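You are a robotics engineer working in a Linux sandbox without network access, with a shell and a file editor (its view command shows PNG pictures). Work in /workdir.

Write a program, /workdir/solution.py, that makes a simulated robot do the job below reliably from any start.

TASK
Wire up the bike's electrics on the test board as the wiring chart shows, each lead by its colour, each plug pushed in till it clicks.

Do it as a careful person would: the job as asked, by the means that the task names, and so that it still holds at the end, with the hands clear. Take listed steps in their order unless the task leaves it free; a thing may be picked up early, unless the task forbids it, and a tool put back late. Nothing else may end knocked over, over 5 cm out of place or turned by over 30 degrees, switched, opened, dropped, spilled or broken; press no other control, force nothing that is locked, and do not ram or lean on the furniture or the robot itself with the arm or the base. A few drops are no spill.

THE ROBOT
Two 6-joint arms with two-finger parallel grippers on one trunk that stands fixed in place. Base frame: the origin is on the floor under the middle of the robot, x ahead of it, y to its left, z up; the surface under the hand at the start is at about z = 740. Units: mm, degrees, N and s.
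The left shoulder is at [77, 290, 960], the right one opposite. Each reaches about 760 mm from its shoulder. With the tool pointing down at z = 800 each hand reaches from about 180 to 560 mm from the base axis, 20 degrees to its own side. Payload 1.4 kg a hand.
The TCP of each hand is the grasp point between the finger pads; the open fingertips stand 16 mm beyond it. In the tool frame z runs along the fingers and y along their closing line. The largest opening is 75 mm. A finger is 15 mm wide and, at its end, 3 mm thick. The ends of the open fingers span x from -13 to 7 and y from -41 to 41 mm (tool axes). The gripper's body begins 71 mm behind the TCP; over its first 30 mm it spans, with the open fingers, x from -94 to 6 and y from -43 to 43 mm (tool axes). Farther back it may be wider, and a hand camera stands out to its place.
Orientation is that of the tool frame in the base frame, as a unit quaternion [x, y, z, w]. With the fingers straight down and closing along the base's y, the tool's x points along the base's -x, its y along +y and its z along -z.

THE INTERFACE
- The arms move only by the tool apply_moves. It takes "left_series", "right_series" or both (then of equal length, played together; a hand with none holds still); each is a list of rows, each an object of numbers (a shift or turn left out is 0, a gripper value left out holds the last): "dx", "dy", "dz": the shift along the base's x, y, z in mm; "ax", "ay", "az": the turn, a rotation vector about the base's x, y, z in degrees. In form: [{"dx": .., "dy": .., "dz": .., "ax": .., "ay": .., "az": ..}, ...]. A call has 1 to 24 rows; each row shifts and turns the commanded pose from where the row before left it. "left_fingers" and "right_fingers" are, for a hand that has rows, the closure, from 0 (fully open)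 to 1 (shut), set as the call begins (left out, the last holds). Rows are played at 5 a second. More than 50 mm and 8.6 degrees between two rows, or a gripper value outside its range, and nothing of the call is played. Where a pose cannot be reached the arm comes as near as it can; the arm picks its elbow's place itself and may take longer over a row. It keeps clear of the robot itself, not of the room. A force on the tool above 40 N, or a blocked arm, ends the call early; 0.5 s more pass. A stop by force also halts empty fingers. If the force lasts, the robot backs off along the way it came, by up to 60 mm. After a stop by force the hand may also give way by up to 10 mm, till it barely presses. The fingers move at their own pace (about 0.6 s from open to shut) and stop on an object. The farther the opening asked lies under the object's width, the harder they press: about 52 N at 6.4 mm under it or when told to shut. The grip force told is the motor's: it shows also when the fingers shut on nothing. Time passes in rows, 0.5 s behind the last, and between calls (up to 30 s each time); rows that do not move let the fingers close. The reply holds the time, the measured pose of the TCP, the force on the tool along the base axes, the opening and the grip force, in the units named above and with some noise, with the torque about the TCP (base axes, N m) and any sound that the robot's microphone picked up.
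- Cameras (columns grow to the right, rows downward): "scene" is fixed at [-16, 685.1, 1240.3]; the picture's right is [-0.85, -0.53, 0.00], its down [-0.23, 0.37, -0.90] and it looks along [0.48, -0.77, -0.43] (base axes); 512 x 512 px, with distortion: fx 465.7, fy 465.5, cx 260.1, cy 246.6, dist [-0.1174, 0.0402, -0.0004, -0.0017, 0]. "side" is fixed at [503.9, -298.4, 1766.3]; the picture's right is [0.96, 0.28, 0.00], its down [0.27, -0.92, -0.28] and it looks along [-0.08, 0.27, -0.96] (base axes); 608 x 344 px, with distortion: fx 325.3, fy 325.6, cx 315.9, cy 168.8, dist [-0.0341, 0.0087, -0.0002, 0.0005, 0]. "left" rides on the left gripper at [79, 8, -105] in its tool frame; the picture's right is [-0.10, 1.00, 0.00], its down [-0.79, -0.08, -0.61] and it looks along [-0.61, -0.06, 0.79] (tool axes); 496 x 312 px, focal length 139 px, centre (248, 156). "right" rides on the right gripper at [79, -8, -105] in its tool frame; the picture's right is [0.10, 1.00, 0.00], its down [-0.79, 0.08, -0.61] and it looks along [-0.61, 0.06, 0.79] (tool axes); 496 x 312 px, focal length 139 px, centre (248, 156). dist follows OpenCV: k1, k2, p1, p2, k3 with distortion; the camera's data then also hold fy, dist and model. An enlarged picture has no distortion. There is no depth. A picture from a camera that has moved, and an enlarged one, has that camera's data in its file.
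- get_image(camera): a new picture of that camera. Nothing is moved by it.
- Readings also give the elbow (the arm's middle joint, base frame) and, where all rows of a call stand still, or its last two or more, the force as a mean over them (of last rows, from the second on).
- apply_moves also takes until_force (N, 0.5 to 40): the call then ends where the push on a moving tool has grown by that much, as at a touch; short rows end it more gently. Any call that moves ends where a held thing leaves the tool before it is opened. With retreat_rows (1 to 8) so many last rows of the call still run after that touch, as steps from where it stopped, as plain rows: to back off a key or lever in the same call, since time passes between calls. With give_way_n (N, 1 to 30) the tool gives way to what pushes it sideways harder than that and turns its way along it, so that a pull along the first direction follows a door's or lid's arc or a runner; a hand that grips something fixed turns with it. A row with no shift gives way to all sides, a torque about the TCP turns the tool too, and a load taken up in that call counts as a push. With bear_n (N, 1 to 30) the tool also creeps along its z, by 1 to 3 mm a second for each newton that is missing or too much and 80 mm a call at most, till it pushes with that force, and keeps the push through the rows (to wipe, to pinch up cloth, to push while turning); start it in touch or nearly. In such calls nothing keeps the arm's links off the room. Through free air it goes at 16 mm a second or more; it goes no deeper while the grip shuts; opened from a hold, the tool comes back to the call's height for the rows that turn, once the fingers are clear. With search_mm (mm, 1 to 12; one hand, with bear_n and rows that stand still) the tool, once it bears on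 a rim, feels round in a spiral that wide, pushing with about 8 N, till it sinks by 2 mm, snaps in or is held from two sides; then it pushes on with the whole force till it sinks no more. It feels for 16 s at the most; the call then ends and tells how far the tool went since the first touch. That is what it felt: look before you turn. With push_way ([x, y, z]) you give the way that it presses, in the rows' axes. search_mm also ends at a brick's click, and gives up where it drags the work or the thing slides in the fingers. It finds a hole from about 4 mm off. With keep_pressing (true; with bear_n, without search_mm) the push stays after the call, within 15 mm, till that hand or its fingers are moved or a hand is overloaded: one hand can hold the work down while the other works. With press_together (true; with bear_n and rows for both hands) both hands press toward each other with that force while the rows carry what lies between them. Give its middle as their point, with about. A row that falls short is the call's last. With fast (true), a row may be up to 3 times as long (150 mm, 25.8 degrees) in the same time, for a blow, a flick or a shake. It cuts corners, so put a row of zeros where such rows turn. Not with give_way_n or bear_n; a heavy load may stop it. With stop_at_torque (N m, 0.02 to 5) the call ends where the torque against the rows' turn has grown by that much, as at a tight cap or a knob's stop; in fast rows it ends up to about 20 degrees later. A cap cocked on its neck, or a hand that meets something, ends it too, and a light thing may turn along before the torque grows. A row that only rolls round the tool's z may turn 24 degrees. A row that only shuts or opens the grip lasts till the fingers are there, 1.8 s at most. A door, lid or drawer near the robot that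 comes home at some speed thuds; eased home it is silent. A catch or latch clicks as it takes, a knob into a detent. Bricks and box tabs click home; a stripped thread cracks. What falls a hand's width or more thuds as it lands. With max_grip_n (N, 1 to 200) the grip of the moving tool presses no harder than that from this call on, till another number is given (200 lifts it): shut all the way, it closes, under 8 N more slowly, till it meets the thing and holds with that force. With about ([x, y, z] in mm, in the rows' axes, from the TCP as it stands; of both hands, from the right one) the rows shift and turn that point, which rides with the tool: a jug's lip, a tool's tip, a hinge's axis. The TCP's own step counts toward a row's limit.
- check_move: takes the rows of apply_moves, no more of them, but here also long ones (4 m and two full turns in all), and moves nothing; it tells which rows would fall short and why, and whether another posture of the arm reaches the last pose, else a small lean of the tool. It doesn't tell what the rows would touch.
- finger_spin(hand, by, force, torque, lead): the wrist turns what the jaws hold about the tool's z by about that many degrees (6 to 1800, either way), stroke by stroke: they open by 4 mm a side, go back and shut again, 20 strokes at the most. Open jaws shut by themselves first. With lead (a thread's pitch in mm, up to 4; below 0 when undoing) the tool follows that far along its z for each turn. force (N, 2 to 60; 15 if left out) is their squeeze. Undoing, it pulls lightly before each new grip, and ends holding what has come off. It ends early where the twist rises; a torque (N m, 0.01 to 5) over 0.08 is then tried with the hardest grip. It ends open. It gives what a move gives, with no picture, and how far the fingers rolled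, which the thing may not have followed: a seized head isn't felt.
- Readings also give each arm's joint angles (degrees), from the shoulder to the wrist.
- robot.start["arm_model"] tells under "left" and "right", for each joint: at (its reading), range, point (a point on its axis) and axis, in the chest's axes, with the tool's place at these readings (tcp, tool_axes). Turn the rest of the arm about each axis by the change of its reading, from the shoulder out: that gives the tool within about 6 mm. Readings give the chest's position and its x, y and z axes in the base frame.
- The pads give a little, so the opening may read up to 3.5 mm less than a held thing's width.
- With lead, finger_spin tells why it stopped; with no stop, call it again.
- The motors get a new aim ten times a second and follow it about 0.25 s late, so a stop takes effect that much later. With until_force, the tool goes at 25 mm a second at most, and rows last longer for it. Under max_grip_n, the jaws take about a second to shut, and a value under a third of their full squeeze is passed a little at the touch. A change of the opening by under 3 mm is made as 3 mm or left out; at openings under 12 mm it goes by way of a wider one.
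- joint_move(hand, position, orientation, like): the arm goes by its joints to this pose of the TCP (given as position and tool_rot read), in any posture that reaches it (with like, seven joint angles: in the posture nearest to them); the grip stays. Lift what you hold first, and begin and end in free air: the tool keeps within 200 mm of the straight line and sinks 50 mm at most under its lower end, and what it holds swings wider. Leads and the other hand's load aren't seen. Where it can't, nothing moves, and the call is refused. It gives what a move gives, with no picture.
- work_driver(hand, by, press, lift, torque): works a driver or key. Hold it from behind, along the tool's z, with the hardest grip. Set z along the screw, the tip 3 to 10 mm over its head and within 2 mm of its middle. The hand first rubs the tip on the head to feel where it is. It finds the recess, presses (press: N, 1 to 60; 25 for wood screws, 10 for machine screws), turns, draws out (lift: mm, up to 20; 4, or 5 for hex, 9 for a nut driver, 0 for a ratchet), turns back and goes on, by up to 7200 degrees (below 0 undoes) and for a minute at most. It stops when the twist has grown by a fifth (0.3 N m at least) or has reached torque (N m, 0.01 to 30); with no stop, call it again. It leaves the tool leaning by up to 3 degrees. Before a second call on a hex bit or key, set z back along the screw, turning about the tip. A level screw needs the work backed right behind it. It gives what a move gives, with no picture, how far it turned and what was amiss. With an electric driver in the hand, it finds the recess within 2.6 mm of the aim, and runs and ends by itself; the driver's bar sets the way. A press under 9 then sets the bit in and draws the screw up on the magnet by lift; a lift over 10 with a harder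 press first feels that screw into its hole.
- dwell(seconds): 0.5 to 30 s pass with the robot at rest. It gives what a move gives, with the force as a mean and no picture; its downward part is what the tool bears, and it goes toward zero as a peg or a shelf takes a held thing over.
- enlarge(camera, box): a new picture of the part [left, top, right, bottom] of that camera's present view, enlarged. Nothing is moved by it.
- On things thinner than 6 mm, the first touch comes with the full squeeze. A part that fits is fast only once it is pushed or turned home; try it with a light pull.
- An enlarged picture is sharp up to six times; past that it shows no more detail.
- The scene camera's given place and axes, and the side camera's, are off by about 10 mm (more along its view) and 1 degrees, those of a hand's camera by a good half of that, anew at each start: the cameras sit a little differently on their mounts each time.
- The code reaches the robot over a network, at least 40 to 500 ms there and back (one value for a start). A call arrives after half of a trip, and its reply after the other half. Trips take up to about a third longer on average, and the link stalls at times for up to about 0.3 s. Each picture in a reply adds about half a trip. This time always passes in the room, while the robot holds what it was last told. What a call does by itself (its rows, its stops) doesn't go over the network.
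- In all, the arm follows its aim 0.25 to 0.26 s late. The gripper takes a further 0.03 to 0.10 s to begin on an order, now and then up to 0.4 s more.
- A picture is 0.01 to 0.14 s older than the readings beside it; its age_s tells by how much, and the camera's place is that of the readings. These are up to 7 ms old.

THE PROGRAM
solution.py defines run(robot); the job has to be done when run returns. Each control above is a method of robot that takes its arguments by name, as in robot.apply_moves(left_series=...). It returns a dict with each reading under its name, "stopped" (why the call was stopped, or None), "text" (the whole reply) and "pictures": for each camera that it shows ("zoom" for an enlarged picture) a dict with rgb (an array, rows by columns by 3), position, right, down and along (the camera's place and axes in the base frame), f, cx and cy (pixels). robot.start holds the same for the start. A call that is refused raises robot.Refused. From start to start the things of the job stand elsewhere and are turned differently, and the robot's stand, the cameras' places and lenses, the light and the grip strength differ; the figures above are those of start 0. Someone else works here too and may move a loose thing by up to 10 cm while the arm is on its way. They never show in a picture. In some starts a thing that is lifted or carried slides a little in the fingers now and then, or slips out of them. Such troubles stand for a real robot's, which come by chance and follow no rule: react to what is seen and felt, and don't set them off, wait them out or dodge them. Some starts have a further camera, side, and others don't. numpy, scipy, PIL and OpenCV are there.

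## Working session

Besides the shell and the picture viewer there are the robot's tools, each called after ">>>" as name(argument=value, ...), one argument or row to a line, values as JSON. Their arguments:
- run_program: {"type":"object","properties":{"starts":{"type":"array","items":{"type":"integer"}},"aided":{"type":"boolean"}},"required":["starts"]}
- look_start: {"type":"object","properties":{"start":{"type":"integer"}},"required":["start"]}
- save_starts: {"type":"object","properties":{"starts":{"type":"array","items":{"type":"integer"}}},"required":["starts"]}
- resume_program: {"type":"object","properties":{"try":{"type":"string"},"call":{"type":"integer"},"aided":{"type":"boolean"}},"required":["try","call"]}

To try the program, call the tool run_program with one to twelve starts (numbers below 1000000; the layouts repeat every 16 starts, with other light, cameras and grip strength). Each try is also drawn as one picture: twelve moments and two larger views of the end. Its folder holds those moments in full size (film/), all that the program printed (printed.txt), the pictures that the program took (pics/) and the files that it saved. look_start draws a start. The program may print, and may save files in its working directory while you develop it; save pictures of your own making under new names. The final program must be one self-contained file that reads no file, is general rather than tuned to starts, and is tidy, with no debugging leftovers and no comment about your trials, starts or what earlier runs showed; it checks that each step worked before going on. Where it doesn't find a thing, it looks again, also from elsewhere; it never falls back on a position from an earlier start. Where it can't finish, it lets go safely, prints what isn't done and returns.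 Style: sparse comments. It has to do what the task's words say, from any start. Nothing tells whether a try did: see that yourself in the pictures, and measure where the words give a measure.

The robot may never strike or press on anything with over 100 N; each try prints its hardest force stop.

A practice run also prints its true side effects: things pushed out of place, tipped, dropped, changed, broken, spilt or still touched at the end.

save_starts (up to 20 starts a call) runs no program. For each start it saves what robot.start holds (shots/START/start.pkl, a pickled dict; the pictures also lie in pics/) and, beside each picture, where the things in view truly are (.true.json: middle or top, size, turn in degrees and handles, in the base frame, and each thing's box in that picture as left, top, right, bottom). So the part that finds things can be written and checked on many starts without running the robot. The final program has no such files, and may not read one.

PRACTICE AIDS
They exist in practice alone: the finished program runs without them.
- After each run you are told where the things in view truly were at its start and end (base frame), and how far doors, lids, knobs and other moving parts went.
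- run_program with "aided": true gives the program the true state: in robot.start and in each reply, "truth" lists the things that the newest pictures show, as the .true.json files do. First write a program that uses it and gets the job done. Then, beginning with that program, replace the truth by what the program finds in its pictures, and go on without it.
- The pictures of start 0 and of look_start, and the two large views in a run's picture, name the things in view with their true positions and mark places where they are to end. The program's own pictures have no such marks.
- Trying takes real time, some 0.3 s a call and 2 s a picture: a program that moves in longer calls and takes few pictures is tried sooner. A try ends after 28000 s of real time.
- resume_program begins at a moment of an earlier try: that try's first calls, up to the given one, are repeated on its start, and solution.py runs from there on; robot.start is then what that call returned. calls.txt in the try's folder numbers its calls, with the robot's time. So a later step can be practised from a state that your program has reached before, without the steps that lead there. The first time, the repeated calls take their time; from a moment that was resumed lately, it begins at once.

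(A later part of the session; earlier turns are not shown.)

```bash
cd /workdir && ls && wc -l src/*.py && cat mk.sh && cat src/10_base.py src/20_board.py
```

```text
aims.py
brief.py
dev
errm.py
geo.pkl
geo.py
geo2.py
geo3.py
grab.py
kin.py
lib.py
mk.sh
mont.py
old
pics
pics.py
runs
sel.py
sel2.py
sfm.py
shots
show.py
solution.py
src
src_017
start0
state.py
state2.py
surv
t1.py
t10.py
t11.py
t12.py
t13.py
t14.py
t15.py
t16.py
t17.py
t18.py
t19.py
t2.py
t20.py
t21.py
t22.py
t23.py
t24.py
t25.py
t26.py
t27.py
t28.py
t29.py
t3.py
t30.py
t31.py
t32.py
t33.py
t34.py
t35.py
t36.py
t37.py
t38.py
t39.py
t4.py
t40.py
t41.py
t5.py
t50.py
t51.py
t52.py
t53.py
t54.py
t55.py
t56.py
t57.py
t6.py
t7.py
t8.py
t9.py
truecam.pkl
v
  239 src/10_base.py
  207 src/20_board.py
  291 src/30_plug.py
  187 src/40_arm.py
   90 src/50_survey.py
  251 src/60_hand.py
  300 src/70_job.py
 1565 total
#!/bin/bash
cat src/*.py "$@" dev/log.py > solution.py
python3 -c "import ast;ast.parse(open('solution.py').read())"
"""Wires the test board: reads the chart, then plugs each lead into the two sockets of its colour."""
import collections
import contextlib
import copy
import itertools

import cv2
import numpy as np
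from scipy import ndimage
from scipy.optimize import least_squares
from scipy.signal import find_peaks
from scipy.spatial.transform import Rotation

HANDS = ('left', 'right')
SIDE = {'left': 1, 'right': -1}
UP = np.array([0., 0., 1.])
WIDTH, HEIGHT = 496, 312
FOCAL = 138.8
BENCH = 740.

# The board: sockets along its front, from the lamp's end.
SOCKETS = np.array([0, 90.3, 157.8, 200.75, 243.75, 305, 348, 413.25, 456.25, 518.9, 561.9, 624.4, 667.4, 742.3])
SOCKET_HEIGHT = 38.
HOLE_RADIUS = 3.25
WALL_GAP = 85.
# The fingertip corner that the hand camera sees outermost: x, y beyond the pad, z (tool frame).
TIP = np.array([6.5, 3.2, 14.7])
TOE = np.array([5.6, 0., 15.6])


class Trouble(Exception):
    """A step did not work out."""


def unit(v):
    return v / np.linalg.norm(v, axis=-1, keepdims=True)


def rot(vector):
    return Rotation.from_rotvec(vector).as_matrix()


def rot_log(matrix):
    return Rotation.from_matrix(matrix).as_rotvec()


def turn(axis, degrees):
    return rot(np.eye(3)['xyz'.index(axis)] * np.radians(degrees))


def wrap(degrees):
    return (degrees + 180) % 360 - 180


def heading(v):
    return np.degrees(np.arctan2(v[1], v[0]))


def way(degrees):
    return np.array([np.cos(np.radians(degrees)), np.sin(np.radians(degrees)), 0.])


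def pose(position, axes):
    out = np.zeros(np.shape(axes)[:-2] + (4, 4))
    out[..., :3, :3], out[..., :3, 3], out[..., 3, 3] = axes, position, 1
    return out


def nudge(six):
    return pose(six[:3], rot(np.radians(six[3:6])))


def difference(a, b):
    return np.r_[a[:3, 3] - b[:3, 3], np.degrees(rot_log(a[:3, :3] @ b[:3, :3].T))]


def displaced(frame, step):
    return pose(frame[:3, 3] + step[:3], rot(np.radians(step[3:])) @ frame[:3, :3])


def shifted(frame, shift):
    return pose(frame[:3, 3] + shift, frame[:3, :3])


def distance(a, b):
    return np.linalg.norm(a[:2, 3] - b[:2, 3])


def inverse(frame):
    return np.linalg.inv(frame)


def apply(frame, points):
    return np.asarray(points, float) @ frame[:3, :3].T + frame[:3, 3]


def tool(position, yaw, tilt, lean=0.):
    """Tool pose with the fingers tilted from straight down toward the heading yaw, and leaned to its left."""
    return pose(position, turn('z', yaw) @ turn('x', lean) @ turn('y', -tilt) @ np.diag([-1., 1., -1.]))


def sample(image, points):
    flat = np.asarray(points, np.float32).reshape(-1, 2) - np.float32(.5)
    count = len(flat)
    grid = np.zeros(((count // 512 + 1) * 512, 2), np.float32)
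    grid[:count] = flat
    out = cv2.remap(image, grid.reshape(-1, 512, 2), None, cv2.INTER_LINEAR, borderMode=cv2.BORDER_REPLICATE)
    return out.reshape((-1,) + image.shape[2:])[:count].reshape(np.shape(points)[:-1] + image.shape[2:])


def inside(points, margin=0):
    return ((points > margin) & (points < [WIDTH - margin, HEIGHT - margin])).all(-1)


class Chain:
    """Kinematics of one arm."""
    JOINTS = [0, 1, 3, 4, 5, 6]

    def __init__(self, start, hand):
        model, origin = start['arm_model'][hand], np.array(start['chest position'])
        self.at = np.radians(model['at'])[self.JOINTS]
        self.range = np.radians(model['range'])[self.JOINTS]
        self.point = np.array(model['point'])[self.JOINTS] + origin
        self.axis = unit(np.array(model['axis'])[self.JOINTS])
        self.cross = np.array([np.cross(np.eye(3), a) for a in self.axis])
        self.home = pose(model['tcp'] + origin, Rotation.from_matrix(np.transpose(model['tool_axes'])).as_matrix())

    def links(self, q):
        angle = (np.asarray(q) - self.at)[..., None, None]
        axes = np.eye(3) + np.sin(angle) * self.cross + (1 - np.cos(angle)) * (self.cross @ self.cross)
        frames = pose(self.point - (axes @ self.point[..., None])[..., 0], axes)
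        for j in range(1, 6):
            frames[..., j, :, :] = frames[..., j - 1, :, :] @ frames[..., j, :, :]
        return frames

    def forward(self, q):
        return self.links(q)[..., 5, :, :] @ self.home

    def joints(self, q):
        frames = self.links(q)
        return (np.einsum('jab,jb->ja', frames[:, :3, :3], self.point) + frames[:, :3, 3],
                np.einsum('jab,jb->ja', frames[:, :3, :3], self.axis), frames[5] @ self.home)

    def solve(self, target, q=None):
        """Joint angles for a pose, and by how much they miss it."""
        q = np.radians([20., 25, 100, 50, 90, 0]) if q is None else q
        weight = np.array([1, 1, 1, 200, 200, 200.])
        for _ in range(40):
            points, axes, now = self.joints(q)
            error = np.r_[target[:3, 3] - now[:3, 3], rot_log(target[:3, :3] @ now[:3, :3].T)] * weight
            if np.linalg.norm(error) < .05:
                break
            jac = np.r_[np.cross(axes, now[:3, 3] - points).T, axes.T] * weight[:, None]
            step = jac.T @ np.linalg.solve(jac @ jac.T + 100 * np.eye(6), error)
            q = np.clip(q + step * min(1, .4 / np.abs(step).max()), *self.range.T)
        return q, np.linalg.norm(error)


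class Geometry:
    """What one arm's readings mean: errors of its tool, camera seat, base and joints."""
    TOOL, SEAT, BASE, JOINTS = slice(0, 6), slice(6, 12), slice(12, 15), slice(15, 33)
    SPREAD = np.array([5, 4, 5, .3, .3, .3] + [7, 7, 9, .6, .6, .6] + [3, 3, 4] + [1, 1, 1, 2.5, 2.5, 2.5] + [.3] * 12)

    def __init__(self, start, hand):
        self.hand, self.chain = hand, Chain(start, hand)
        self.errors = np.zeros(len(self.SPREAD))
        picture = start['pictures'][hand]
        self.mount = inverse(read_pose(start, hand)) @ camera_pose(picture)
        self.white = np.percentile(np.reshape(picture['rgb'], (-1, 3)), 95, axis=0)

    def joint_errors(self, q, errors):
        offset, sine, cosine = errors[self.JOINTS].reshape(3, 6)
        return np.radians(offset + sine * np.sin(2 * q) + cosine * np.cos(2 * q))

    def true_tool(self, read, q, errors=None):
        e = self.errors if errors is None else errors
        moved = self.chain.forward(q + self.joint_errors(q, e)) @ inverse(self.chain.forward(q))
        return pose(e[self.BASE], np.eye(3)) @ moved @ read @ nudge(e[self.TOOL])

    def flange(self, target):
        return pose(-self.errors[self.BASE], np.eye(3)) @ target @ inverse(nudge(self.errors[self.TOOL]))

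    def reading_at(self, target):
        flange = self.flange(target)
        true, _ = self.chain.solve(flange)
        q = true - self.joint_errors(true - self.joint_errors(true, self.errors), self.errors)
        return self.chain.forward(q) @ inverse(self.chain.forward(true)) @ flange

    def seat(self, errors=None):
        e = (self.errors if errors is None else errors)[self.SEAT]
        return pose(self.mount[:3, 3] + e[:3], rot(np.radians(e[3:])) @ self.mount[:3, :3])


class View:
    """A hand camera's picture with the arm's state."""

    def __init__(self, picture, geometry, reading):
        hand = geometry.hand
        self.geometry, self.rgb = geometry, np.asarray(picture['rgb'])
        self.f, self.centre = picture['f'], np.array([picture['cx'], picture['cy']])
        self.q = np.radians(reading[hand + '_joint angles'])[Chain.JOINTS]
        self.opening = reading[hand + '_grip_width']
        self.read = camera_pose(picture) @ inverse(geometry.mount)
        self.holes, self.tips, self.shades = {}, None, None
        self.update()

    def update(self):
        self.tool = self.geometry.true_tool(self.read, self.q)
        self.camera = self.tool @ self.geometry.seat()

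    def project(self, points):
        local = (np.asarray(points) - self.camera[:3, 3]) @ self.camera[:3, :3]
        return local[..., :2] / np.maximum(local[..., 2:], 1.) * self.f + self.centre

    def scale(self, point):
        return self.f / max((point - self.camera[:3, 3]) @ self.camera[:3, 2], 1.)

    def flat(self, pixels):
        return (np.asarray(pixels, float) - self.centre) / self.f

    def rays(self, pixels):
        xy = self.flat(pixels)
        return np.concatenate([xy, np.ones_like(xy[..., :1])], -1) @ self.camera[:3, :3].T

    def on_level(self, pixels, z):
        rays = self.rays(pixels)
        return self.camera[:3, 3] + rays * (z - self.camera[2, 3]) / np.minimum(rays[..., 2:], -1e-3)

    def grey(self):
        return cv2.cvtColor(self.rgb, cv2.COLOR_RGB2GRAY).astype(np.float32)


def read_pose(reading, hand):
    return pose(reading[hand + '_position'], Rotation.from_quat(reading[hand + '_tool_rot']).as_matrix())


def camera_pose(picture):
    axes = np.c_[picture['right'], picture['down'], picture['along']]
    return pose(picture['position'], Rotation.from_matrix(axes).as_matrix())


def find_holes(view, radii):
    """Dark round spots on an evenly bright ground, as pixel positions."""
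    grey = cv2.GaussianBlur(view.grey(), (0, 0), .7)
    best = np.zeros_like(grey)
    size, level = np.zeros_like(grey), np.zeros_like(grey)
    for radius in radii:
        smooth = cv2.GaussianBlur(grey, (0, 0), radius * .3)
        ring = []
        for angle in np.arange(16) * np.pi / 8:
            shift = np.float32([[1, 0, (1.7 * radius + 2) * np.cos(angle)], [0, 1, (1.4 * radius + 1.5) * np.sin(angle)]])
            ring.append(cv2.warpAffine(smooth, shift, (WIDTH, HEIGHT)))
        low, high = np.min(ring, 0), np.max(ring, 0)
        core = cv2.GaussianBlur(grey, (0, 0), radius * .45)
        score = (low - core - .7 * (high - low)) / (high + 15)
        better = score > best
        best[better], size[better], level[better] = score[better], radius, np.mean(ring, 0)[better]
    found = []
    for v, u in zip(*np.nonzero((best > .12) & (best == cv2.dilate(best, np.ones((9, 9)))))):
        reach = 1.5 * size[v, u] + 1.5
        offsets = np.stack(np.meshgrid(*[np.linspace(-reach, reach, 21)] * 2), -1)
        offsets = offsets[np.linalg.norm(offsets, axis=-1) <= reach]
        centre = np.array([u + .5, v + .5])
        for _ in range(3):
            depth = level[v, u] - sample(grey, centre + offsets)
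            weight = np.clip(depth / depth.max() - .3, 0, .4)
            centre = centre + weight @ offsets / weight.sum()
        found.append(centre)
    return np.reshape(found, (-1, 2))


def find_tips(view):
    """Both fingertips against a bright ground, or None."""
    grey = cv2.GaussianBlur(view.grey(), (0, 0), .8)
    scale = view.scale(view.tool[:3, 3])
    tips = []
    for sign in (-1, 1):
        body = view.project(apply(view.tool, [-12, sign * (view.opening / 2 + 8), -12]))
        expected = view.project(apply(view.tool, tip_point(sign, view.opening)))
        near = np.linalg.norm(pixel_grid() - expected, axis=-1) < 24 * scale
        dark, bright = np.percentile(grey[near], [4, 60])
        if bright < 1.5 * dark + 10:
            return None
        mask = (grey < dark + .4 * (bright - dark)).astype(np.uint8)
        thick = cv2.morphologyEx(mask, cv2.MORPH_OPEN, disc(.9 * scale))
        labels, count = ndimage.label(thick)
        lower = np.linalg.norm(pixel_grid() - body, axis=-1) < 22 * scale
        if not count or not (labels[lower] > 0).any():
            return None
        finger = labels == np.bincount(labels[lower & (labels > 0)]).argmax()
        points = pixel_grid()[finger & near]
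        if len(points) < 20:
            return None
        outward = unit(expected - body)
        reach = points @ outward
        tips.append(points[reach > reach.max() - 1.5 * scale].mean(0))
    return np.array(tips)


def tip_point(sign, opening):
    return np.array([TIP[0], sign * (opening / 2 + TIP[1]), TIP[2]])


def pixel_grid():
    return np.stack(np.meshgrid(np.arange(WIDTH) + .5, np.arange(HEIGHT) + .5), -1)


def disc(radius):
    return cv2.getStructuringElement(cv2.MORPH_ELLIPSE, (2 * int(round(radius)) + 1,) * 2)


def match_row(views):
    """Tells which spot is which socket, in pictures taken from one place. True if that is certain."""
    spots = [(view, pixel) for view in views for pixel in find_holes(view, (2.2, 3, 4.2))]
    spots = [(view, pixel) for view, pixel in spots if 330 < view.on_level(pixel, BENCH + SOCKET_HEIGHT)[0] < 800]
    if len(spots) < 9:
        return False
    flat = np.array([view.flat(pixel) for view, pixel in spots])
    lines = [(flat[i], unit(flat[j] - flat[i])) for i, j in itertools.permutations(range(len(flat)), 2)
             if flat[i, 0] - flat[j, 0] > .4]
    if not lines:
        return False
    offside = [np.abs((flat - origin) @ [along[1], -along[0]]) for origin, along in lines]
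    line = int(np.argmax([np.maximum(.005 - d, 0).sum() for d in offside]))
    members = np.nonzero(offside[line] < .005)[0]
    place = (flat[members] - lines[line][0]) @ lines[line][1]
    distinct = np.sort(place)
    distinct = distinct[np.r_[True, np.diff(distinct) > .01]]
    if len(distinct) < 9:
        return False
    triples = SOCKETS[list(itertools.combinations(range(len(SOCKETS)), 3))] / 500
    best = (0, None)
    for picks in itertools.product((0, 1, 2), (len(distinct) // 2 - 1, len(distinct) // 2), (-3, -2, -1)):
        t = np.broadcast_to(distinct[list(picks)], triples.shape)
        a, b, c = np.linalg.solve(np.stack([triples, np.ones_like(t), -triples * t], -1), t[..., None])[..., 0].T
        expected = (a[:, None] * SOCKETS / 500 + b[:, None]) / (c[:, None] * SOCKETS / 500 + 1)
        score = np.maximum(1 - (np.abs(expected[..., None] - distinct).min(-1) / .007) ** 2, 0).sum(1) * (np.abs(c) < .4)
        if score.max() > best[0]:
            best = score.max(), expected[score.argmax()]
    if best[0] < 9.5:
        return False
    for index, t in zip(members, place):
        socket = int(np.abs(best[1] - t).argmin())
        if abs(best[1][socket] - t) < .007:
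            spots[index][0].holes[socket] = spots[index][1]
    return True


class World:
    """The board's pose and both arms' errors, fitted to all sightings of sockets and fingertips."""

    def __init__(self, geometries):
        self.geometries, self.views, self.touches = geometries, [], []
        self.board = None

    @property
    def facing(self):
        return self.board[2]

    def sockets(self, board=None):
        x, y, facing = self.board if board is None else board
        return [x, y, BENCH + SOCKET_HEIGHT] + np.outer(SOCKETS - SOCKETS[-1] / 2, way(facing - 90))

    def frame(self):
        """Origin on the bench under the middle of the board's front; x into the board."""
        return pose([*self.board[:2], BENCH], turn('z', self.facing))

    def sight(self, view, tolerance=12., filled=()):
        """Notes the empty sockets that a picture shows, given the fit so far."""
        sockets = self.sockets()
        expected = view.project(sockets)
        visible = [i for i in np.nonzero(inside(expected, -30))[0] if i not in filled]
        if not visible:
            return
        scales = np.array([view.scale(sockets[i]) for i in visible])
        spots = find_holes(view, HOLE_RADIUS * np.geomspace(.8 * scales.min(), scales.max(), 3))
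        if not len(spots):
            return
        gaps = (spots[None] - expected[visible, None]) / scales[:, None, None]
        shifts = gaps[np.linalg.norm(gaps, axis=-1) < tolerance]
        if not len(shifts):
            return
        fits = [np.linalg.norm(gaps - shift, axis=-1) for shift in shifts]
        limit = 1.5 + .15 * tolerance
        miss = fits[int(np.argmax([np.maximum(limit - m.min(1), 0).sum() - .05 * np.linalg.norm(s) for m, s in zip(fits, shifts)]))]
        view.holes = {int(i): spots[m.argmin()] for i, m in zip(visible, miss) if m.min() < limit}
        self.views.append(view)

    def locate(self, view, socket):
        """Where a socket lies for the arm in the posture of this picture."""
        sockets, seen = self.sockets(), list(view.holes)
        if not seen:
            return sockets[socket]
        weight = 1 / (.3 + np.abs(SOCKETS[seen] - SOCKETS[socket])[:, None] / 100) / view.scale(sockets[socket])
        pixels = np.array(list(view.holes.values()))
        fit = least_squares(lambda shift: np.r_[((view.project(sockets[seen] + shift) - pixels) * weight).ravel(), shift], np.zeros(3))
        return sockets[socket] + fit.x

    def misses(self, geometry):
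        """The misses of one arm's sightings as a function of the board's pose and the arm's errors."""
        views = [v for v in self.views if v.geometry is geometry and v.holes]
        touches = [t for t in self.touches if t[0] is geometry]
        read = np.reshape([v.read for v in views] + [t[1] for t in touches], (-1, 4, 4))
        q = np.reshape([v.q for v in views] + [t[2] for t in touches], (-1, 6))
        rows = np.reshape([(n, i, *v.flat(p), v.f, len(v.holes)) for n, v in enumerate(views) for i, p in v.holes.items()], (-1, 6))
        tips = np.reshape([(*tip_point(s, v.opening), *v.flat(p)) for v in self.views
                           if v.geometry is geometry and v.tips is not None for s, p in zip((-1, 1), v.tips)], (-1, 5))
        owner = rows[:, 0].astype(int)

        def misses(x):
            seat, tools = geometry.seat(x[3:]), geometry.true_tool(read, q, x[3:])
            cameras = (tools @ seat)[owner]
            local = np.einsum('na,nab->nb', self.sockets(x[:3])[rows[:, 1].astype(int)] - cameras[:, :3, 3], cameras[:, :3, :3])
            miss = local[:, :2] / local[:, 2:] - rows[:, 2:4]
            # Play in the joints shifts all of a picture's spots together.
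            shared = np.stack([np.bincount(owner, m, len(read))[owner] for m in miss.T], 1) / rows[:, 5:]
            local = apply(inverse(seat), tips[:, :3])
            return np.r_[((miss - shared) / (.3 / rows[:, 4:5] + .0008)).ravel(), (shared / (.003 * np.sqrt(rows[:, 5:]))).ravel(),
                         ((local[:, :2] / local[:, 2:] - tips[:, 3:]) / .002).ravel(),
                         (tools[len(views):, 2] @ np.r_[TOE, 1] - BENCH) / .7]
        return misses

    def fit(self, loose=6., rounds=3):
        if self.board is None:
            seen = [(SOCKETS[i] - SOCKETS[-1] / 2, v.on_level(p, BENCH + SOCKET_HEIGHT)) for v in self.views for i, p in v.holes.items()]
            along, middle = np.polyfit([s for s, _ in seen], [p for _, p in seen], 1)
            self.board, loose, rounds = np.r_[middle[:2], heading(along) + 90], 100, 9
        size = len(Geometry.SPREAD)
        functions = [self.misses(g) for g in self.geometries]
        parts = [np.r_[:3, 3 + k * size:3 + (k + 1) * size] for k in range(2)]
        firmness = np.r_[0, 0, 0, np.tile(Geometry.SPREAD, 2) ** -2]
        x = np.r_[self.board, self.geometries[0].errors, self.geometries[1].errors]
        for softness in np.r_[np.geomspace(loose, 2, rounds), 2]:
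            normal, slope = np.diag(firmness + 1e-4), firmness * x
            for misses, part in zip(functions, parts):
                miss = misses(x[part])
                jac = np.array([misses(x[part] + .01 * e) - miss for e in np.eye(len(part))]) / .01
                weighted = jac / (1 + (miss / softness) ** 2)
                normal[np.ix_(part, part)] += weighted @ jac.T
                slope[part] += weighted @ miss
            x = x - np.linalg.solve(normal, slope)
        self.board = x[:3]
        for geometry, part in zip(self.geometries, parts):
            geometry.errors = x[part[3:]]
        for view in self.views:
            view.update()
```

```bash
cd /workdir && cat src/30_plug.py src/50_survey.py
```

```text
# Hue and saturation of the leads once the socket blocks are taken as white.
HUES = {'red': (2, .76), 'orange': (24, .83), 'yellow': (50, .81), 'green': (134, .62), 'blue': (222, .71), 'purple': (271, .57)}
COLOURS = [*HUES, 'white']
# A plug: x along its pin, origin in the middle of its body.
BODY = np.array([12.87, 6.45, 6.45])
ROUNDING = 2.47
PIN_TIP = np.array([22.87, 0., 0.])
TAIL = np.array([-23., 0., 0.])
CORD = 390.
SLEEVE = np.array([[-16., 3.62], [-18, 3.32], [-20, 3.02]])
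Plug = collections.namedtuple('Plug', 'colour pose score crowding', defaults=(0.,))
CORNERS = np.array(list(itertools.product((-1, 1), repeat=3)))


def ramp(value, low, high):
    return np.clip((value - low) / (high - low), 0, 1).astype(np.float32)


def shades(view):
    """For each lead's colour and for the bench mat, how surely each pixel shows it."""
    if view.shades is None:
        balanced = cv2.GaussianBlur((view.rgb / view.geometry.white).astype(np.float32), (0, 0), .6) + np.float32(.004)
        hue, saturation, value = cv2.split(cv2.cvtColor(balanced, cv2.COLOR_RGB2HSV))
        greenness = balanced[..., 1] / balanced[..., ::2].mean(-1)
        mat = (greenness > 1.1) & (saturation < .35)
        tint = cv2.GaussianBlur(np.log(balanced[..., ::2] / balanced[..., 1:2]), (0, 0), .6)
        level, mat_tint = (np.median(value[mat]), np.median(tint[mat], 0)) if mat.mean() > .05 else (.5, np.full(2, -.2))
        view.shades = {
            'mat': ramp(-np.linalg.norm(tint - mat_tint, axis=-1) / np.linalg.norm(mat_tint), -.65, -.35),
            'white': ramp(-saturation, -.24, -.14) * ramp(-greenness, -1.12, -1.05) * ramp(value / level, .95, 1.3)}
        for name, (own_hue, own_saturation) in HUES.items():
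            width = 11 if own_hue < 60 else 22
            floor = .7 if name in ('orange', 'yellow') else .55
            view.shades[name] = (ramp(-np.abs(wrap(hue - own_hue)), -1.3 * width, -.8 * width) * ramp(value, .07, .13)
                                 * ramp(saturation / own_saturation, floor - .13, floor + .13))
    return view.shades


def outline(view, plug):
    """Points of the plug's silhouette: place in the plug, outward direction in the picture, and radius."""
    core = CORNERS * (BODY - ROUNDING)
    corners = view.project(apply(plug, core))
    hull = cv2.convexHull(corners.astype(np.float32), returnPoints=False)[:, 0]
    scale = view.scale(plug[:3, 3])
    points, normals, radii = [], [], []
    for a, b in zip(hull, np.roll(hull, -1)):
        edge = corners[b] - corners[a]
        normal = unit(np.array([edge[1], -edge[0]]) + 1e-9)
        normal *= np.sign(normal @ (corners[a] - corners.mean(0)))
        count = int(np.linalg.norm(edge) / scale / 1.3) + 1
        for t in (np.arange(count) + .5) / count:
            points.append(core[a] + t * (core[b] - core[a]))
            normals.append(normal)
            radii.append(ROUNDING)
    points, normals, radii = np.array(points), np.array(normals), np.array(radii)
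    root, end = view.project(apply(plug, [[-BODY[0], 0, 0], [-BODY[0] - 25, 0, 0]]))
    rim = view.project(apply(plug, points)) + normals * ROUNDING * scale
    along = unit(end - root + 1e-9)
    across = np.array([along[1], -along[0]])
    free = (np.abs((rim - root) @ across) > 4.6 * scale) | ((rim - root) @ along < -4.6 * scale)
    points, normals, radii = list(points[free]), list(normals[free]), list(radii[free])
    for (x, radius), sign in itertools.product(SLEEVE, (-1, 1)):
        pixel = view.project(apply(plug, [x, 0, 0])) + sign * across * radius * scale
        if cv2.pointPolygonTest(corners[hull].astype(np.float32), tuple(map(float, pixel)), True) < -2.5 * scale:
            points.append([x, 0, 0])
            normals.append(sign * across)
            radii.append(radius)
    return np.array(points), np.array(normals), np.array(radii)


def rim_distance(view, plug, points, normals, radii):
    world = apply(plug, points)
    pixels = view.project(world)
    depth = (world - view.camera[:3, 3]) @ view.camera[:3, 2]
    return pixels, radii * view.f / depth * np.sqrt(1 + (view.flat(pixels) * normals).sum(1) ** 2)


def find_edges(view, colour, pixels, normals, reach):
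    """Along each normal, the shift to where the plug's colour ends, and how clear that edge is."""
    steps = np.arange(-np.ceil(reach) - 3, np.ceil(reach) + 3.1, .5)
    lines = pixels[:, None] + steps[:, None] * normals[:, None]
    lines = lines + np.array([-1, 0, 1])[:, None, None, None] * (normals[:, ::-1] * [1, -1])[:, None]
    rgb = sample(view.rgb.astype(np.float32), lines).mean(0) / view.geometry.white
    shade, mat = (sample(shades(view)[name], lines).mean(0) for name in (colour, 'mat'))
    slope = ndimage.gaussian_filter1d(rgb, 1.6, axis=1, order=1)
    slope = np.linalg.norm(slope - .6 * slope.mean(-1, keepdims=True), axis=-1)
    within, beyond = np.roll(shade, 5, 1), np.roll(shade, -6, 1)
    trust = within * (1.15 - beyond if colour == 'white' else 1 - beyond)
    trust = np.maximum(trust * (.6 + .4 * np.roll(mat, -6, 1)), (1 - np.roll(mat, 5, 1)) * np.roll(mat, -6, 1))
    score = np.sqrt(slope) * trust * np.exp(-.5 * (steps / (1.2 * reach)) ** 2) * (np.abs(steps) <= reach)
    rows = np.arange(len(pixels))
    peak = (slope >= np.roll(slope, 1, 1)) & (slope > np.roll(slope, -1, 1))
    best = np.clip((score * peak).argmax(1), 1, len(steps) - 2)
    a, b, c = (slope[rows, best + k] for k in (-1, 0, 1))
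    shift = steps[best] + .5 * np.clip((a - c) / (2 * (a - 2 * b + c) - 1e-9), -1, 1)
    return shift, np.minimum((score * peak)[rows, best] / .08, 1) * inside(pixels, 4)


def fit_plug(views, colour, plug, prior, reach=4.):
    """Fits the plug's silhouette. Returns its pose and the share of the outline that was found."""
    for span in (reach, reach, .6 * reach, 1.5, 1., 1.):
        seen = []
        for view in views:
            points, normals, radii = outline(view, plug)
            pixels, offset = rim_distance(view, plug, points, normals, radii)
            scale = view.scale(plug[:3, 3])
            shift, clear = find_edges(view, colour, pixels + normals * offset[:, None], normals, max(span * scale, 2))
            seen.append((view, points, normals, radii, (pixels * normals).sum(1) + offset + shift, clear, .6 + .15 * scale))

        def misses(candidate):
            out = []
            for view, points, normals, radii, edge, _, noise in seen:
                pixels, offset = rim_distance(view, candidate, points, normals, radii)
                out.append(((pixels * normals).sum(1) + offset - edge) / noise)
            return np.concatenate(out + [prior(candidate)])

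        clear = np.concatenate([s[5] for s in seen])
        miss = misses(plug)
        jac = np.array([(misses(plug @ nudge(.05 * e)) - miss) / .05 for e in np.eye(6)]).T
        step, weight = np.zeros(6), np.ones(len(miss))
        for softness in (3, 2, 1, 1):
            weight[:len(clear)] = clear / (1 + ((miss + jac @ step)[:len(clear)] / (softness * max(span / 2, .7))) ** 2)
            step = -np.linalg.solve((jac.T * weight) @ jac + .003 * np.eye(6), (jac.T * weight) @ miss)
        plug = plug @ nudge(step)
    return plug, float(np.mean((clear > .4) & (np.abs(miss + jac @ step)[:len(clear)] < 1.2)))


def lying(table, slack=1.):
    def prior(plug):
        tilt = np.degrees(plug[2, :2])
        return np.array([plug[2, 3] - table - BODY[2] - .06 * abs(tilt[1]), tilt[0] / 4, tilt[1] / 10]) / slack
    return prior


def bench_map(view, world, height):
    """The picture's colours laid flat on the board's frame, a pixel to the millimetre."""
    pixels = view.project(apply(world.frame(), MAP_POINTS + [0, 0, height]))
    seen = inside(pixels, 2) & ~(sample(gripper_mask(view), pixels) > 0)
    return {name: sample(shade, pixels) * seen for name, shade in shades(view).items()}, seen


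def gripper_mask(view):
    mask = np.zeros((HEIGHT, WIDTH), np.uint8)
    for sign in (-1, 1):
        y = view.opening / 2
        finger = [[x, sign * (y + out), z] for x, out, z in
                  ((6, 0, 16), (6, 3, 16), (-8, 0, 16), (6, 30, -71), (6, 0, -71), (-94, 0, -71), (-94, 20, -71))]
        cv2.fillConvexPoly(mask, cv2.convexHull(view.project(apply(view.tool, finger)).astype(np.int32)), 1)
    return mask


MAP_ORIGIN = np.array([-440., -520.])
MAP_POINTS = np.stack(np.meshgrid(np.arange(440) + MAP_ORIGIN[0], np.arange(1040) + MAP_ORIGIN[1], [0.], indexing='ij'), -1)[:, :, 0]


def on_map(layer, points):
    """A bench map's values at points given in the board's frame."""
    return sample(layer, (np.asarray(points)[..., :2] - MAP_ORIGIN + .5)[..., ::-1])


def follow_cord(layer, point, angle, step=6.):
    """Places and headings along a cord in a bench map, a step apart."""
    trail = []
    for _ in range(int(CORD / step)):
        angles = angle + np.arange(-40, 41, 4.)
        rays = point + np.array([way(a) for a in angles])[:, None] * np.arange(3., 24, 2)[:, None]
        support = on_map(layer, rays) @ np.linspace(1.5, .5, rays.shape[1]) / rays.shape[1] * np.cos(np.radians(angles - angle)) ** 2
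        if support.max() < .2:
            break
        angle = angles[support.argmax()]
        point = point + step * way(angle)
        trail.append(pose(point, turn('z', angle)))
    return trail


def plug_template(angle):
    x, y = np.meshgrid(np.arange(-36, 37.), np.arange(-36, 37.), indexing='ij')
    c, s = way(angle)[:2]
    along, across = x * c + y * s, np.abs(y * c - x * s)
    parts = [((np.abs(along) < 11.5) & (across < 5.5), .7), ((along < -14) & (along > -24) & (across < 2.5), .2),
             ((along < -24) & (along > -34) & (across < 1.8), .1), ((along > 19) & (along < 28) & (across < 3), -.25),
             ((along < -21) & (along > -32) & (across > 6) & (across < 9), -.15),
             ((np.abs(along) < 12) & (across > 11) & (across < 14), -.2)]
    return sum(mask * weight / mask.sum() for mask, weight in parts).ravel()


ANGLES = np.arange(-180, 180, 6.)
TEMPLATES = np.array([plug_template(a) for a in ANGLES], np.float32)


def spot_plugs(shade):
    """Places and headings in a bench map that look like a plug with its cord, best first."""
    thick = cv2.GaussianBlur(shade, (0, 0), 3.5)
    padded = np.pad(shade, 36)
    rows, columns = np.nonzero(thick[::2, ::2] > .66)
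    if not 0 < len(rows) < 4000:
        return []
    places = np.c_[rows, columns] * 2
    scores = np.array([padded[i:i + 73, j:j + 73].ravel() for i, j in places]) @ TEMPLATES.T
    found = []
    for k in np.argsort(-scores.max(1)):
        if scores[k].max() > .55 and all(np.linalg.norm(places[k] + MAP_ORIGIN - f[0]) > 13 for f in found):
            found.append((places[k] + MAP_ORIGIN, ANGLES[scores[k].argmax()], scores[k].max()))
    return found


def showing(view, colour, plug, points):
    return sample(shades(view)[colour], view.project(apply(plug, points)))


def colour_of(view, plug):
    body = [[x, y, z] for x in (-10, -5, 0, 5) for y in (-3, 0, 3) for z in (0, 4)]
    shares = {colour: showing(view, colour, plug, body).mean() for colour in COLOURS}
    shares['white'] = .3 * shares['white'] + .15 * (1 - showing(view, 'mat', plug, body).mean())
    best = max(shares, key=shares.get)
    return best if shares[best] > .17 else None


def tail(view, colour, plug):
    """How clearly a cord leaves the plug at its back."""
    points = [[[x, y * width, z] for y in np.linspace(-1, 1, 9)] for x, width, z in ((-22, 1, 0), (-29, 3, -1), (-35, 5, -2), (-41, 8, -3))]
    return showing(view, colour, plug, points).max(1).mean()


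def patch(xs, ys, z):
    return np.array([[x, y, z] for x in xs for y in ys], float)


def crowding(view, colour, plug):
    """How much of other plugs and cords lies on the plug or where the fingers come down; above 1 it is too much."""
    hull = cv2.convexHull(view.project(apply(plug, np.r_[CORNERS * BODY, CORNERS * [0, 4, 4] - [26, 0, 0]])).astype(np.float32))
    top = np.r_[patch(np.arange(-11, 9, 1.5), (-3.5, -1.2, 1.2, 3.5), 6.4), patch(np.arange(-25, -14, 1.5), (-1, 1), 3)]
    shares = [max(showing(view, other, plug, top).mean() / (2 if other == 'white' else 1) for other in COLOURS if other != colour) / .08]
    for sign in (-1, 1):
        side = patch(np.arange(-16, 1, 1.5), sign * np.arange(9., 17.5, 1.5), -4)
        apart = [cv2.pointPolygonTest(hull, tuple(map(float, pixel)), True) < -1.5 for pixel in view.project(apply(plug, side))]
        shares.append(np.max([showing(view, other, plug, side) * (apart if other == colour else 1) for other in COLOURS], 0).mean() / .15)
    return max(shares)


def settle_on(view, colour, plug, reach):
    """The plug lying near a guess, pin first, and how well it fits."""
    plug, share = fit_plug([view], colour, plug, lying(BENCH, .5), reach)
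    reverse = plug @ nudge([0, 0, 0, 0, 0, 180])
    if tail(view, colour, reverse) > tail(view, colour, plug) + .3:
        plug, share = fit_plug([view], colour, reverse, lying(BENCH, .5), 2.)
    return plug, share * (colour_of(view, plug) == colour)


def find_plugs(view, world, colours):
    """The loose plugs in a picture, surest first."""
    maps, _ = bench_map(view, world, BODY[2])
    on_mat = cv2.blur(maps['mat'], (61, 61)) > .25
    found = []
    for colour in colours:
        for place, angle, score in spot_plugs(maps[colour] * on_mat * (MAP_POINTS[..., 0] < -6))[:4]:
            plug, share = settle_on(view, colour, world.frame() @ pose([*place, BODY[2]], turn('z', angle)), 4.)
            found.append(Plug(colour, plug, share * score))
    kept = []
    for plug in sorted(found, key=lambda p: -p.score):
        if plug.score > .3 and all(distance(plug.pose, other.pose) > (10 if plug.score > .6 or other.colour != plug.colour else 34)
                                   for other in kept):
            kept.append(plug._replace(crowding=crowding(view, plug.colour, plug.pose)))
    return kept


def read_chart(view, world):
    """Each socket's colour, from the order of the wires under the chart's terminals; None if that is unclear."""
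    across, up = np.meshgrid(np.arange(1.1, -1.1, -.002), np.arange(.7, -.2, -.006))
    pixels = view.project(view.camera[:3, 3] + 400 * np.stack([np.ones_like(up), across, up], -1) @ world.frame()[:3, :3].T)
    balanced = cv2.GaussianBlur(sample((view.rgb / view.geometry.white).astype(np.float32), pixels), (0, 0), .8)
    hue, saturation, value = cv2.split(cv2.cvtColor(balanced, cv2.COLOR_RGB2HSV))
    saturation = saturation * inside(pixels) * (value > .15)
    hues = np.array([own for own, _ in HUES.values()])
    pairs = np.array([pair for pair in itertools.combinations(SOCKETS, 2) if pair[1] - pair[0] > 400])
    votes = collections.Counter()
    for row_hue, row in zip(hue, saturation):
        wires = find_peaks(row, height=.3, prominence=.2, width=(0, 14))[0]
        if not 12 <= len(wires) <= 18:
            continue
        names = np.array(list(HUES))[np.abs(wrap(row_hue[wires, None] - hues)).argmin(1)]
        for first, last in itertools.product(wires[:3], wires[-3:]):
            expected = first + (SOCKETS - pairs[:, :1]) / (pairs[:, 1:] - pairs[:, :1]) * (last - first)
            gaps = np.abs(expected[..., None] - wires) / (expected[:, -1] - expected[:, 0])[:, None, None]
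            for gap in gaps[(gaps.min(-1) < .012).sum(1) == 12]:
                chart = tuple(str(names[g.argmin()]) if g.min() < .012 else 'white' for g in gap)
                votes[chart] += all(chart.count(colour) == 2 for colour in COLOURS)
    ranked = votes.most_common(2) + [(None, 0)] * 2
    return ranked[0][0] if ranked[0][1] > 2 * ranked[1][1] + 2 else None


FINGER_BOX = [149, 70, 347, 194]


class Station:
    """The robot at the board: what it knows of both, and the turn-taking of its arms."""

    def __init__(self, robot):
        self.rig = Rig(robot)
        self.arms = self.rig.arms
        self.world = World([arm.geometry for arm in self.arms])
        self.parked = set()

    def park(self, arm):
        if arm not in self.parked:
            end = self.world.sockets()[0 if arm.side > 0 else -1]
            arm.travel(tool([300, arm.side * np.clip(arm.side * end[1] - 20, 340, 400), 1000], 0, 10))
            self.parked.add(arm)

    def use(self, arm):
        for other in self.arms:
            if other is not arm:
                self.park(other)
        self.parked.discard(arm)

    def find_board(self):
        rows = {}
        for x, y, z, tilt in ((380, 170, 940, 45), (360, 130, 920, 40), (350, 200, 980, 45), (400, 150, 900, 50), (330, 140, 960, 35)):
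            self.rig.mirrored(x, y, z, tilt)
            for arm in self.arms:
                if arm not in rows:
                    views = [arm.look([u, 30, u + 198, 154]) for u in (20, 149, 278)]
                    if match_row(views):
                        rows[arm] = views
            if len(rows) == 2:
                break
        else:
            raise Trouble('the row of sockets was not found')
        self.world.views += [view for views in rows.values() for view in views]
        self.world.fit()
        for arm, views in rows.items():
            beside = np.concatenate([self.world.sockets() + side * way(self.world.facing + 90) for side in (-9, 9)])
            arm.geometry.white = np.median(np.concatenate(
                [sample(view.rgb, view.project(beside))[inside(view.project(beside), 5)] for view in views]), 0)

    def calibrate(self, arm, views):
        """Sights the sockets from several postures; the brightest of these pictures together show the fingertips."""
        self.use(arm)
        for x, y, z, yaw, tilt in ((350, 60, 900, 25, 25), (380, -20, 830, 0, 40), (370, 150, 815, -25, 35), (370, 300, 830, 20, 40)):
            arm.move(tool([x, arm.side * y, z], arm.side * yaw, tilt))
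            views.append(arm.look(FINGER_BOX))
            self.world.sight(views[-1])
            self.world.fit()
        for y in (100, 200, 0, None):
            fingers = copy.copy(views[-1])
            fingers.rgb, fingers.holes = np.max([view.rgb for view in views], 0), {}
            fingers.tips = find_tips(fingers)
            if fingers.tips is not None:
                break
            if y is None:
                raise Trouble(f'the {arm.hand} fingertips were not found')
            arm.move(tool([370, arm.side * y, 980], 0, 60))
            views.append(arm.look(FINGER_BOX))
        self.world.views.append(fingers)
        self.world.fit(30, 6)

    def survey(self):
        """Finds the board, calibrates the arms and returns the chart."""
        self.rig.mirrored(370, 170, 1000, 78)
        fingers = [arm.look(FINGER_BOX) for arm in self.arms]
        charts = [arm.look([124 - 24 * arm.side, 20, 372 - 24 * arm.side, 176]) for arm in self.arms]
        self.find_board()
        for arm, view in zip(self.arms, fingers):
            self.calibrate(arm, [view])
        self.rig.wall = self.world.sockets()[-1, 1] - WALL_GAP
        for view in charts:
            view.update()
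        readings = {read_chart(view, self.world) for view in charts} - {None}
        for (x, y, z, tilt), arm in itertools.product(((390, 130, 1030, 80), (360, 200, 1060, 84), (400, 90, 980, 76)), self.arms):
            if len(readings) == 1:
                break
            self.use(arm)
            centre = self.world.frame() @ pose([200, 0, 320], np.eye(3))
            place = np.array([x, arm.side * y, z])
            arm.travel(tool(place, np.clip(heading(centre[:3, 3] - place), -15, 15), tilt))
            readings = {read_chart(arm.look_at(centre[:3, 3], 200), self.world)} - {None}
        if len(readings) != 1:
            raise Trouble('the chart could not be read')
        return readings.pop()
```

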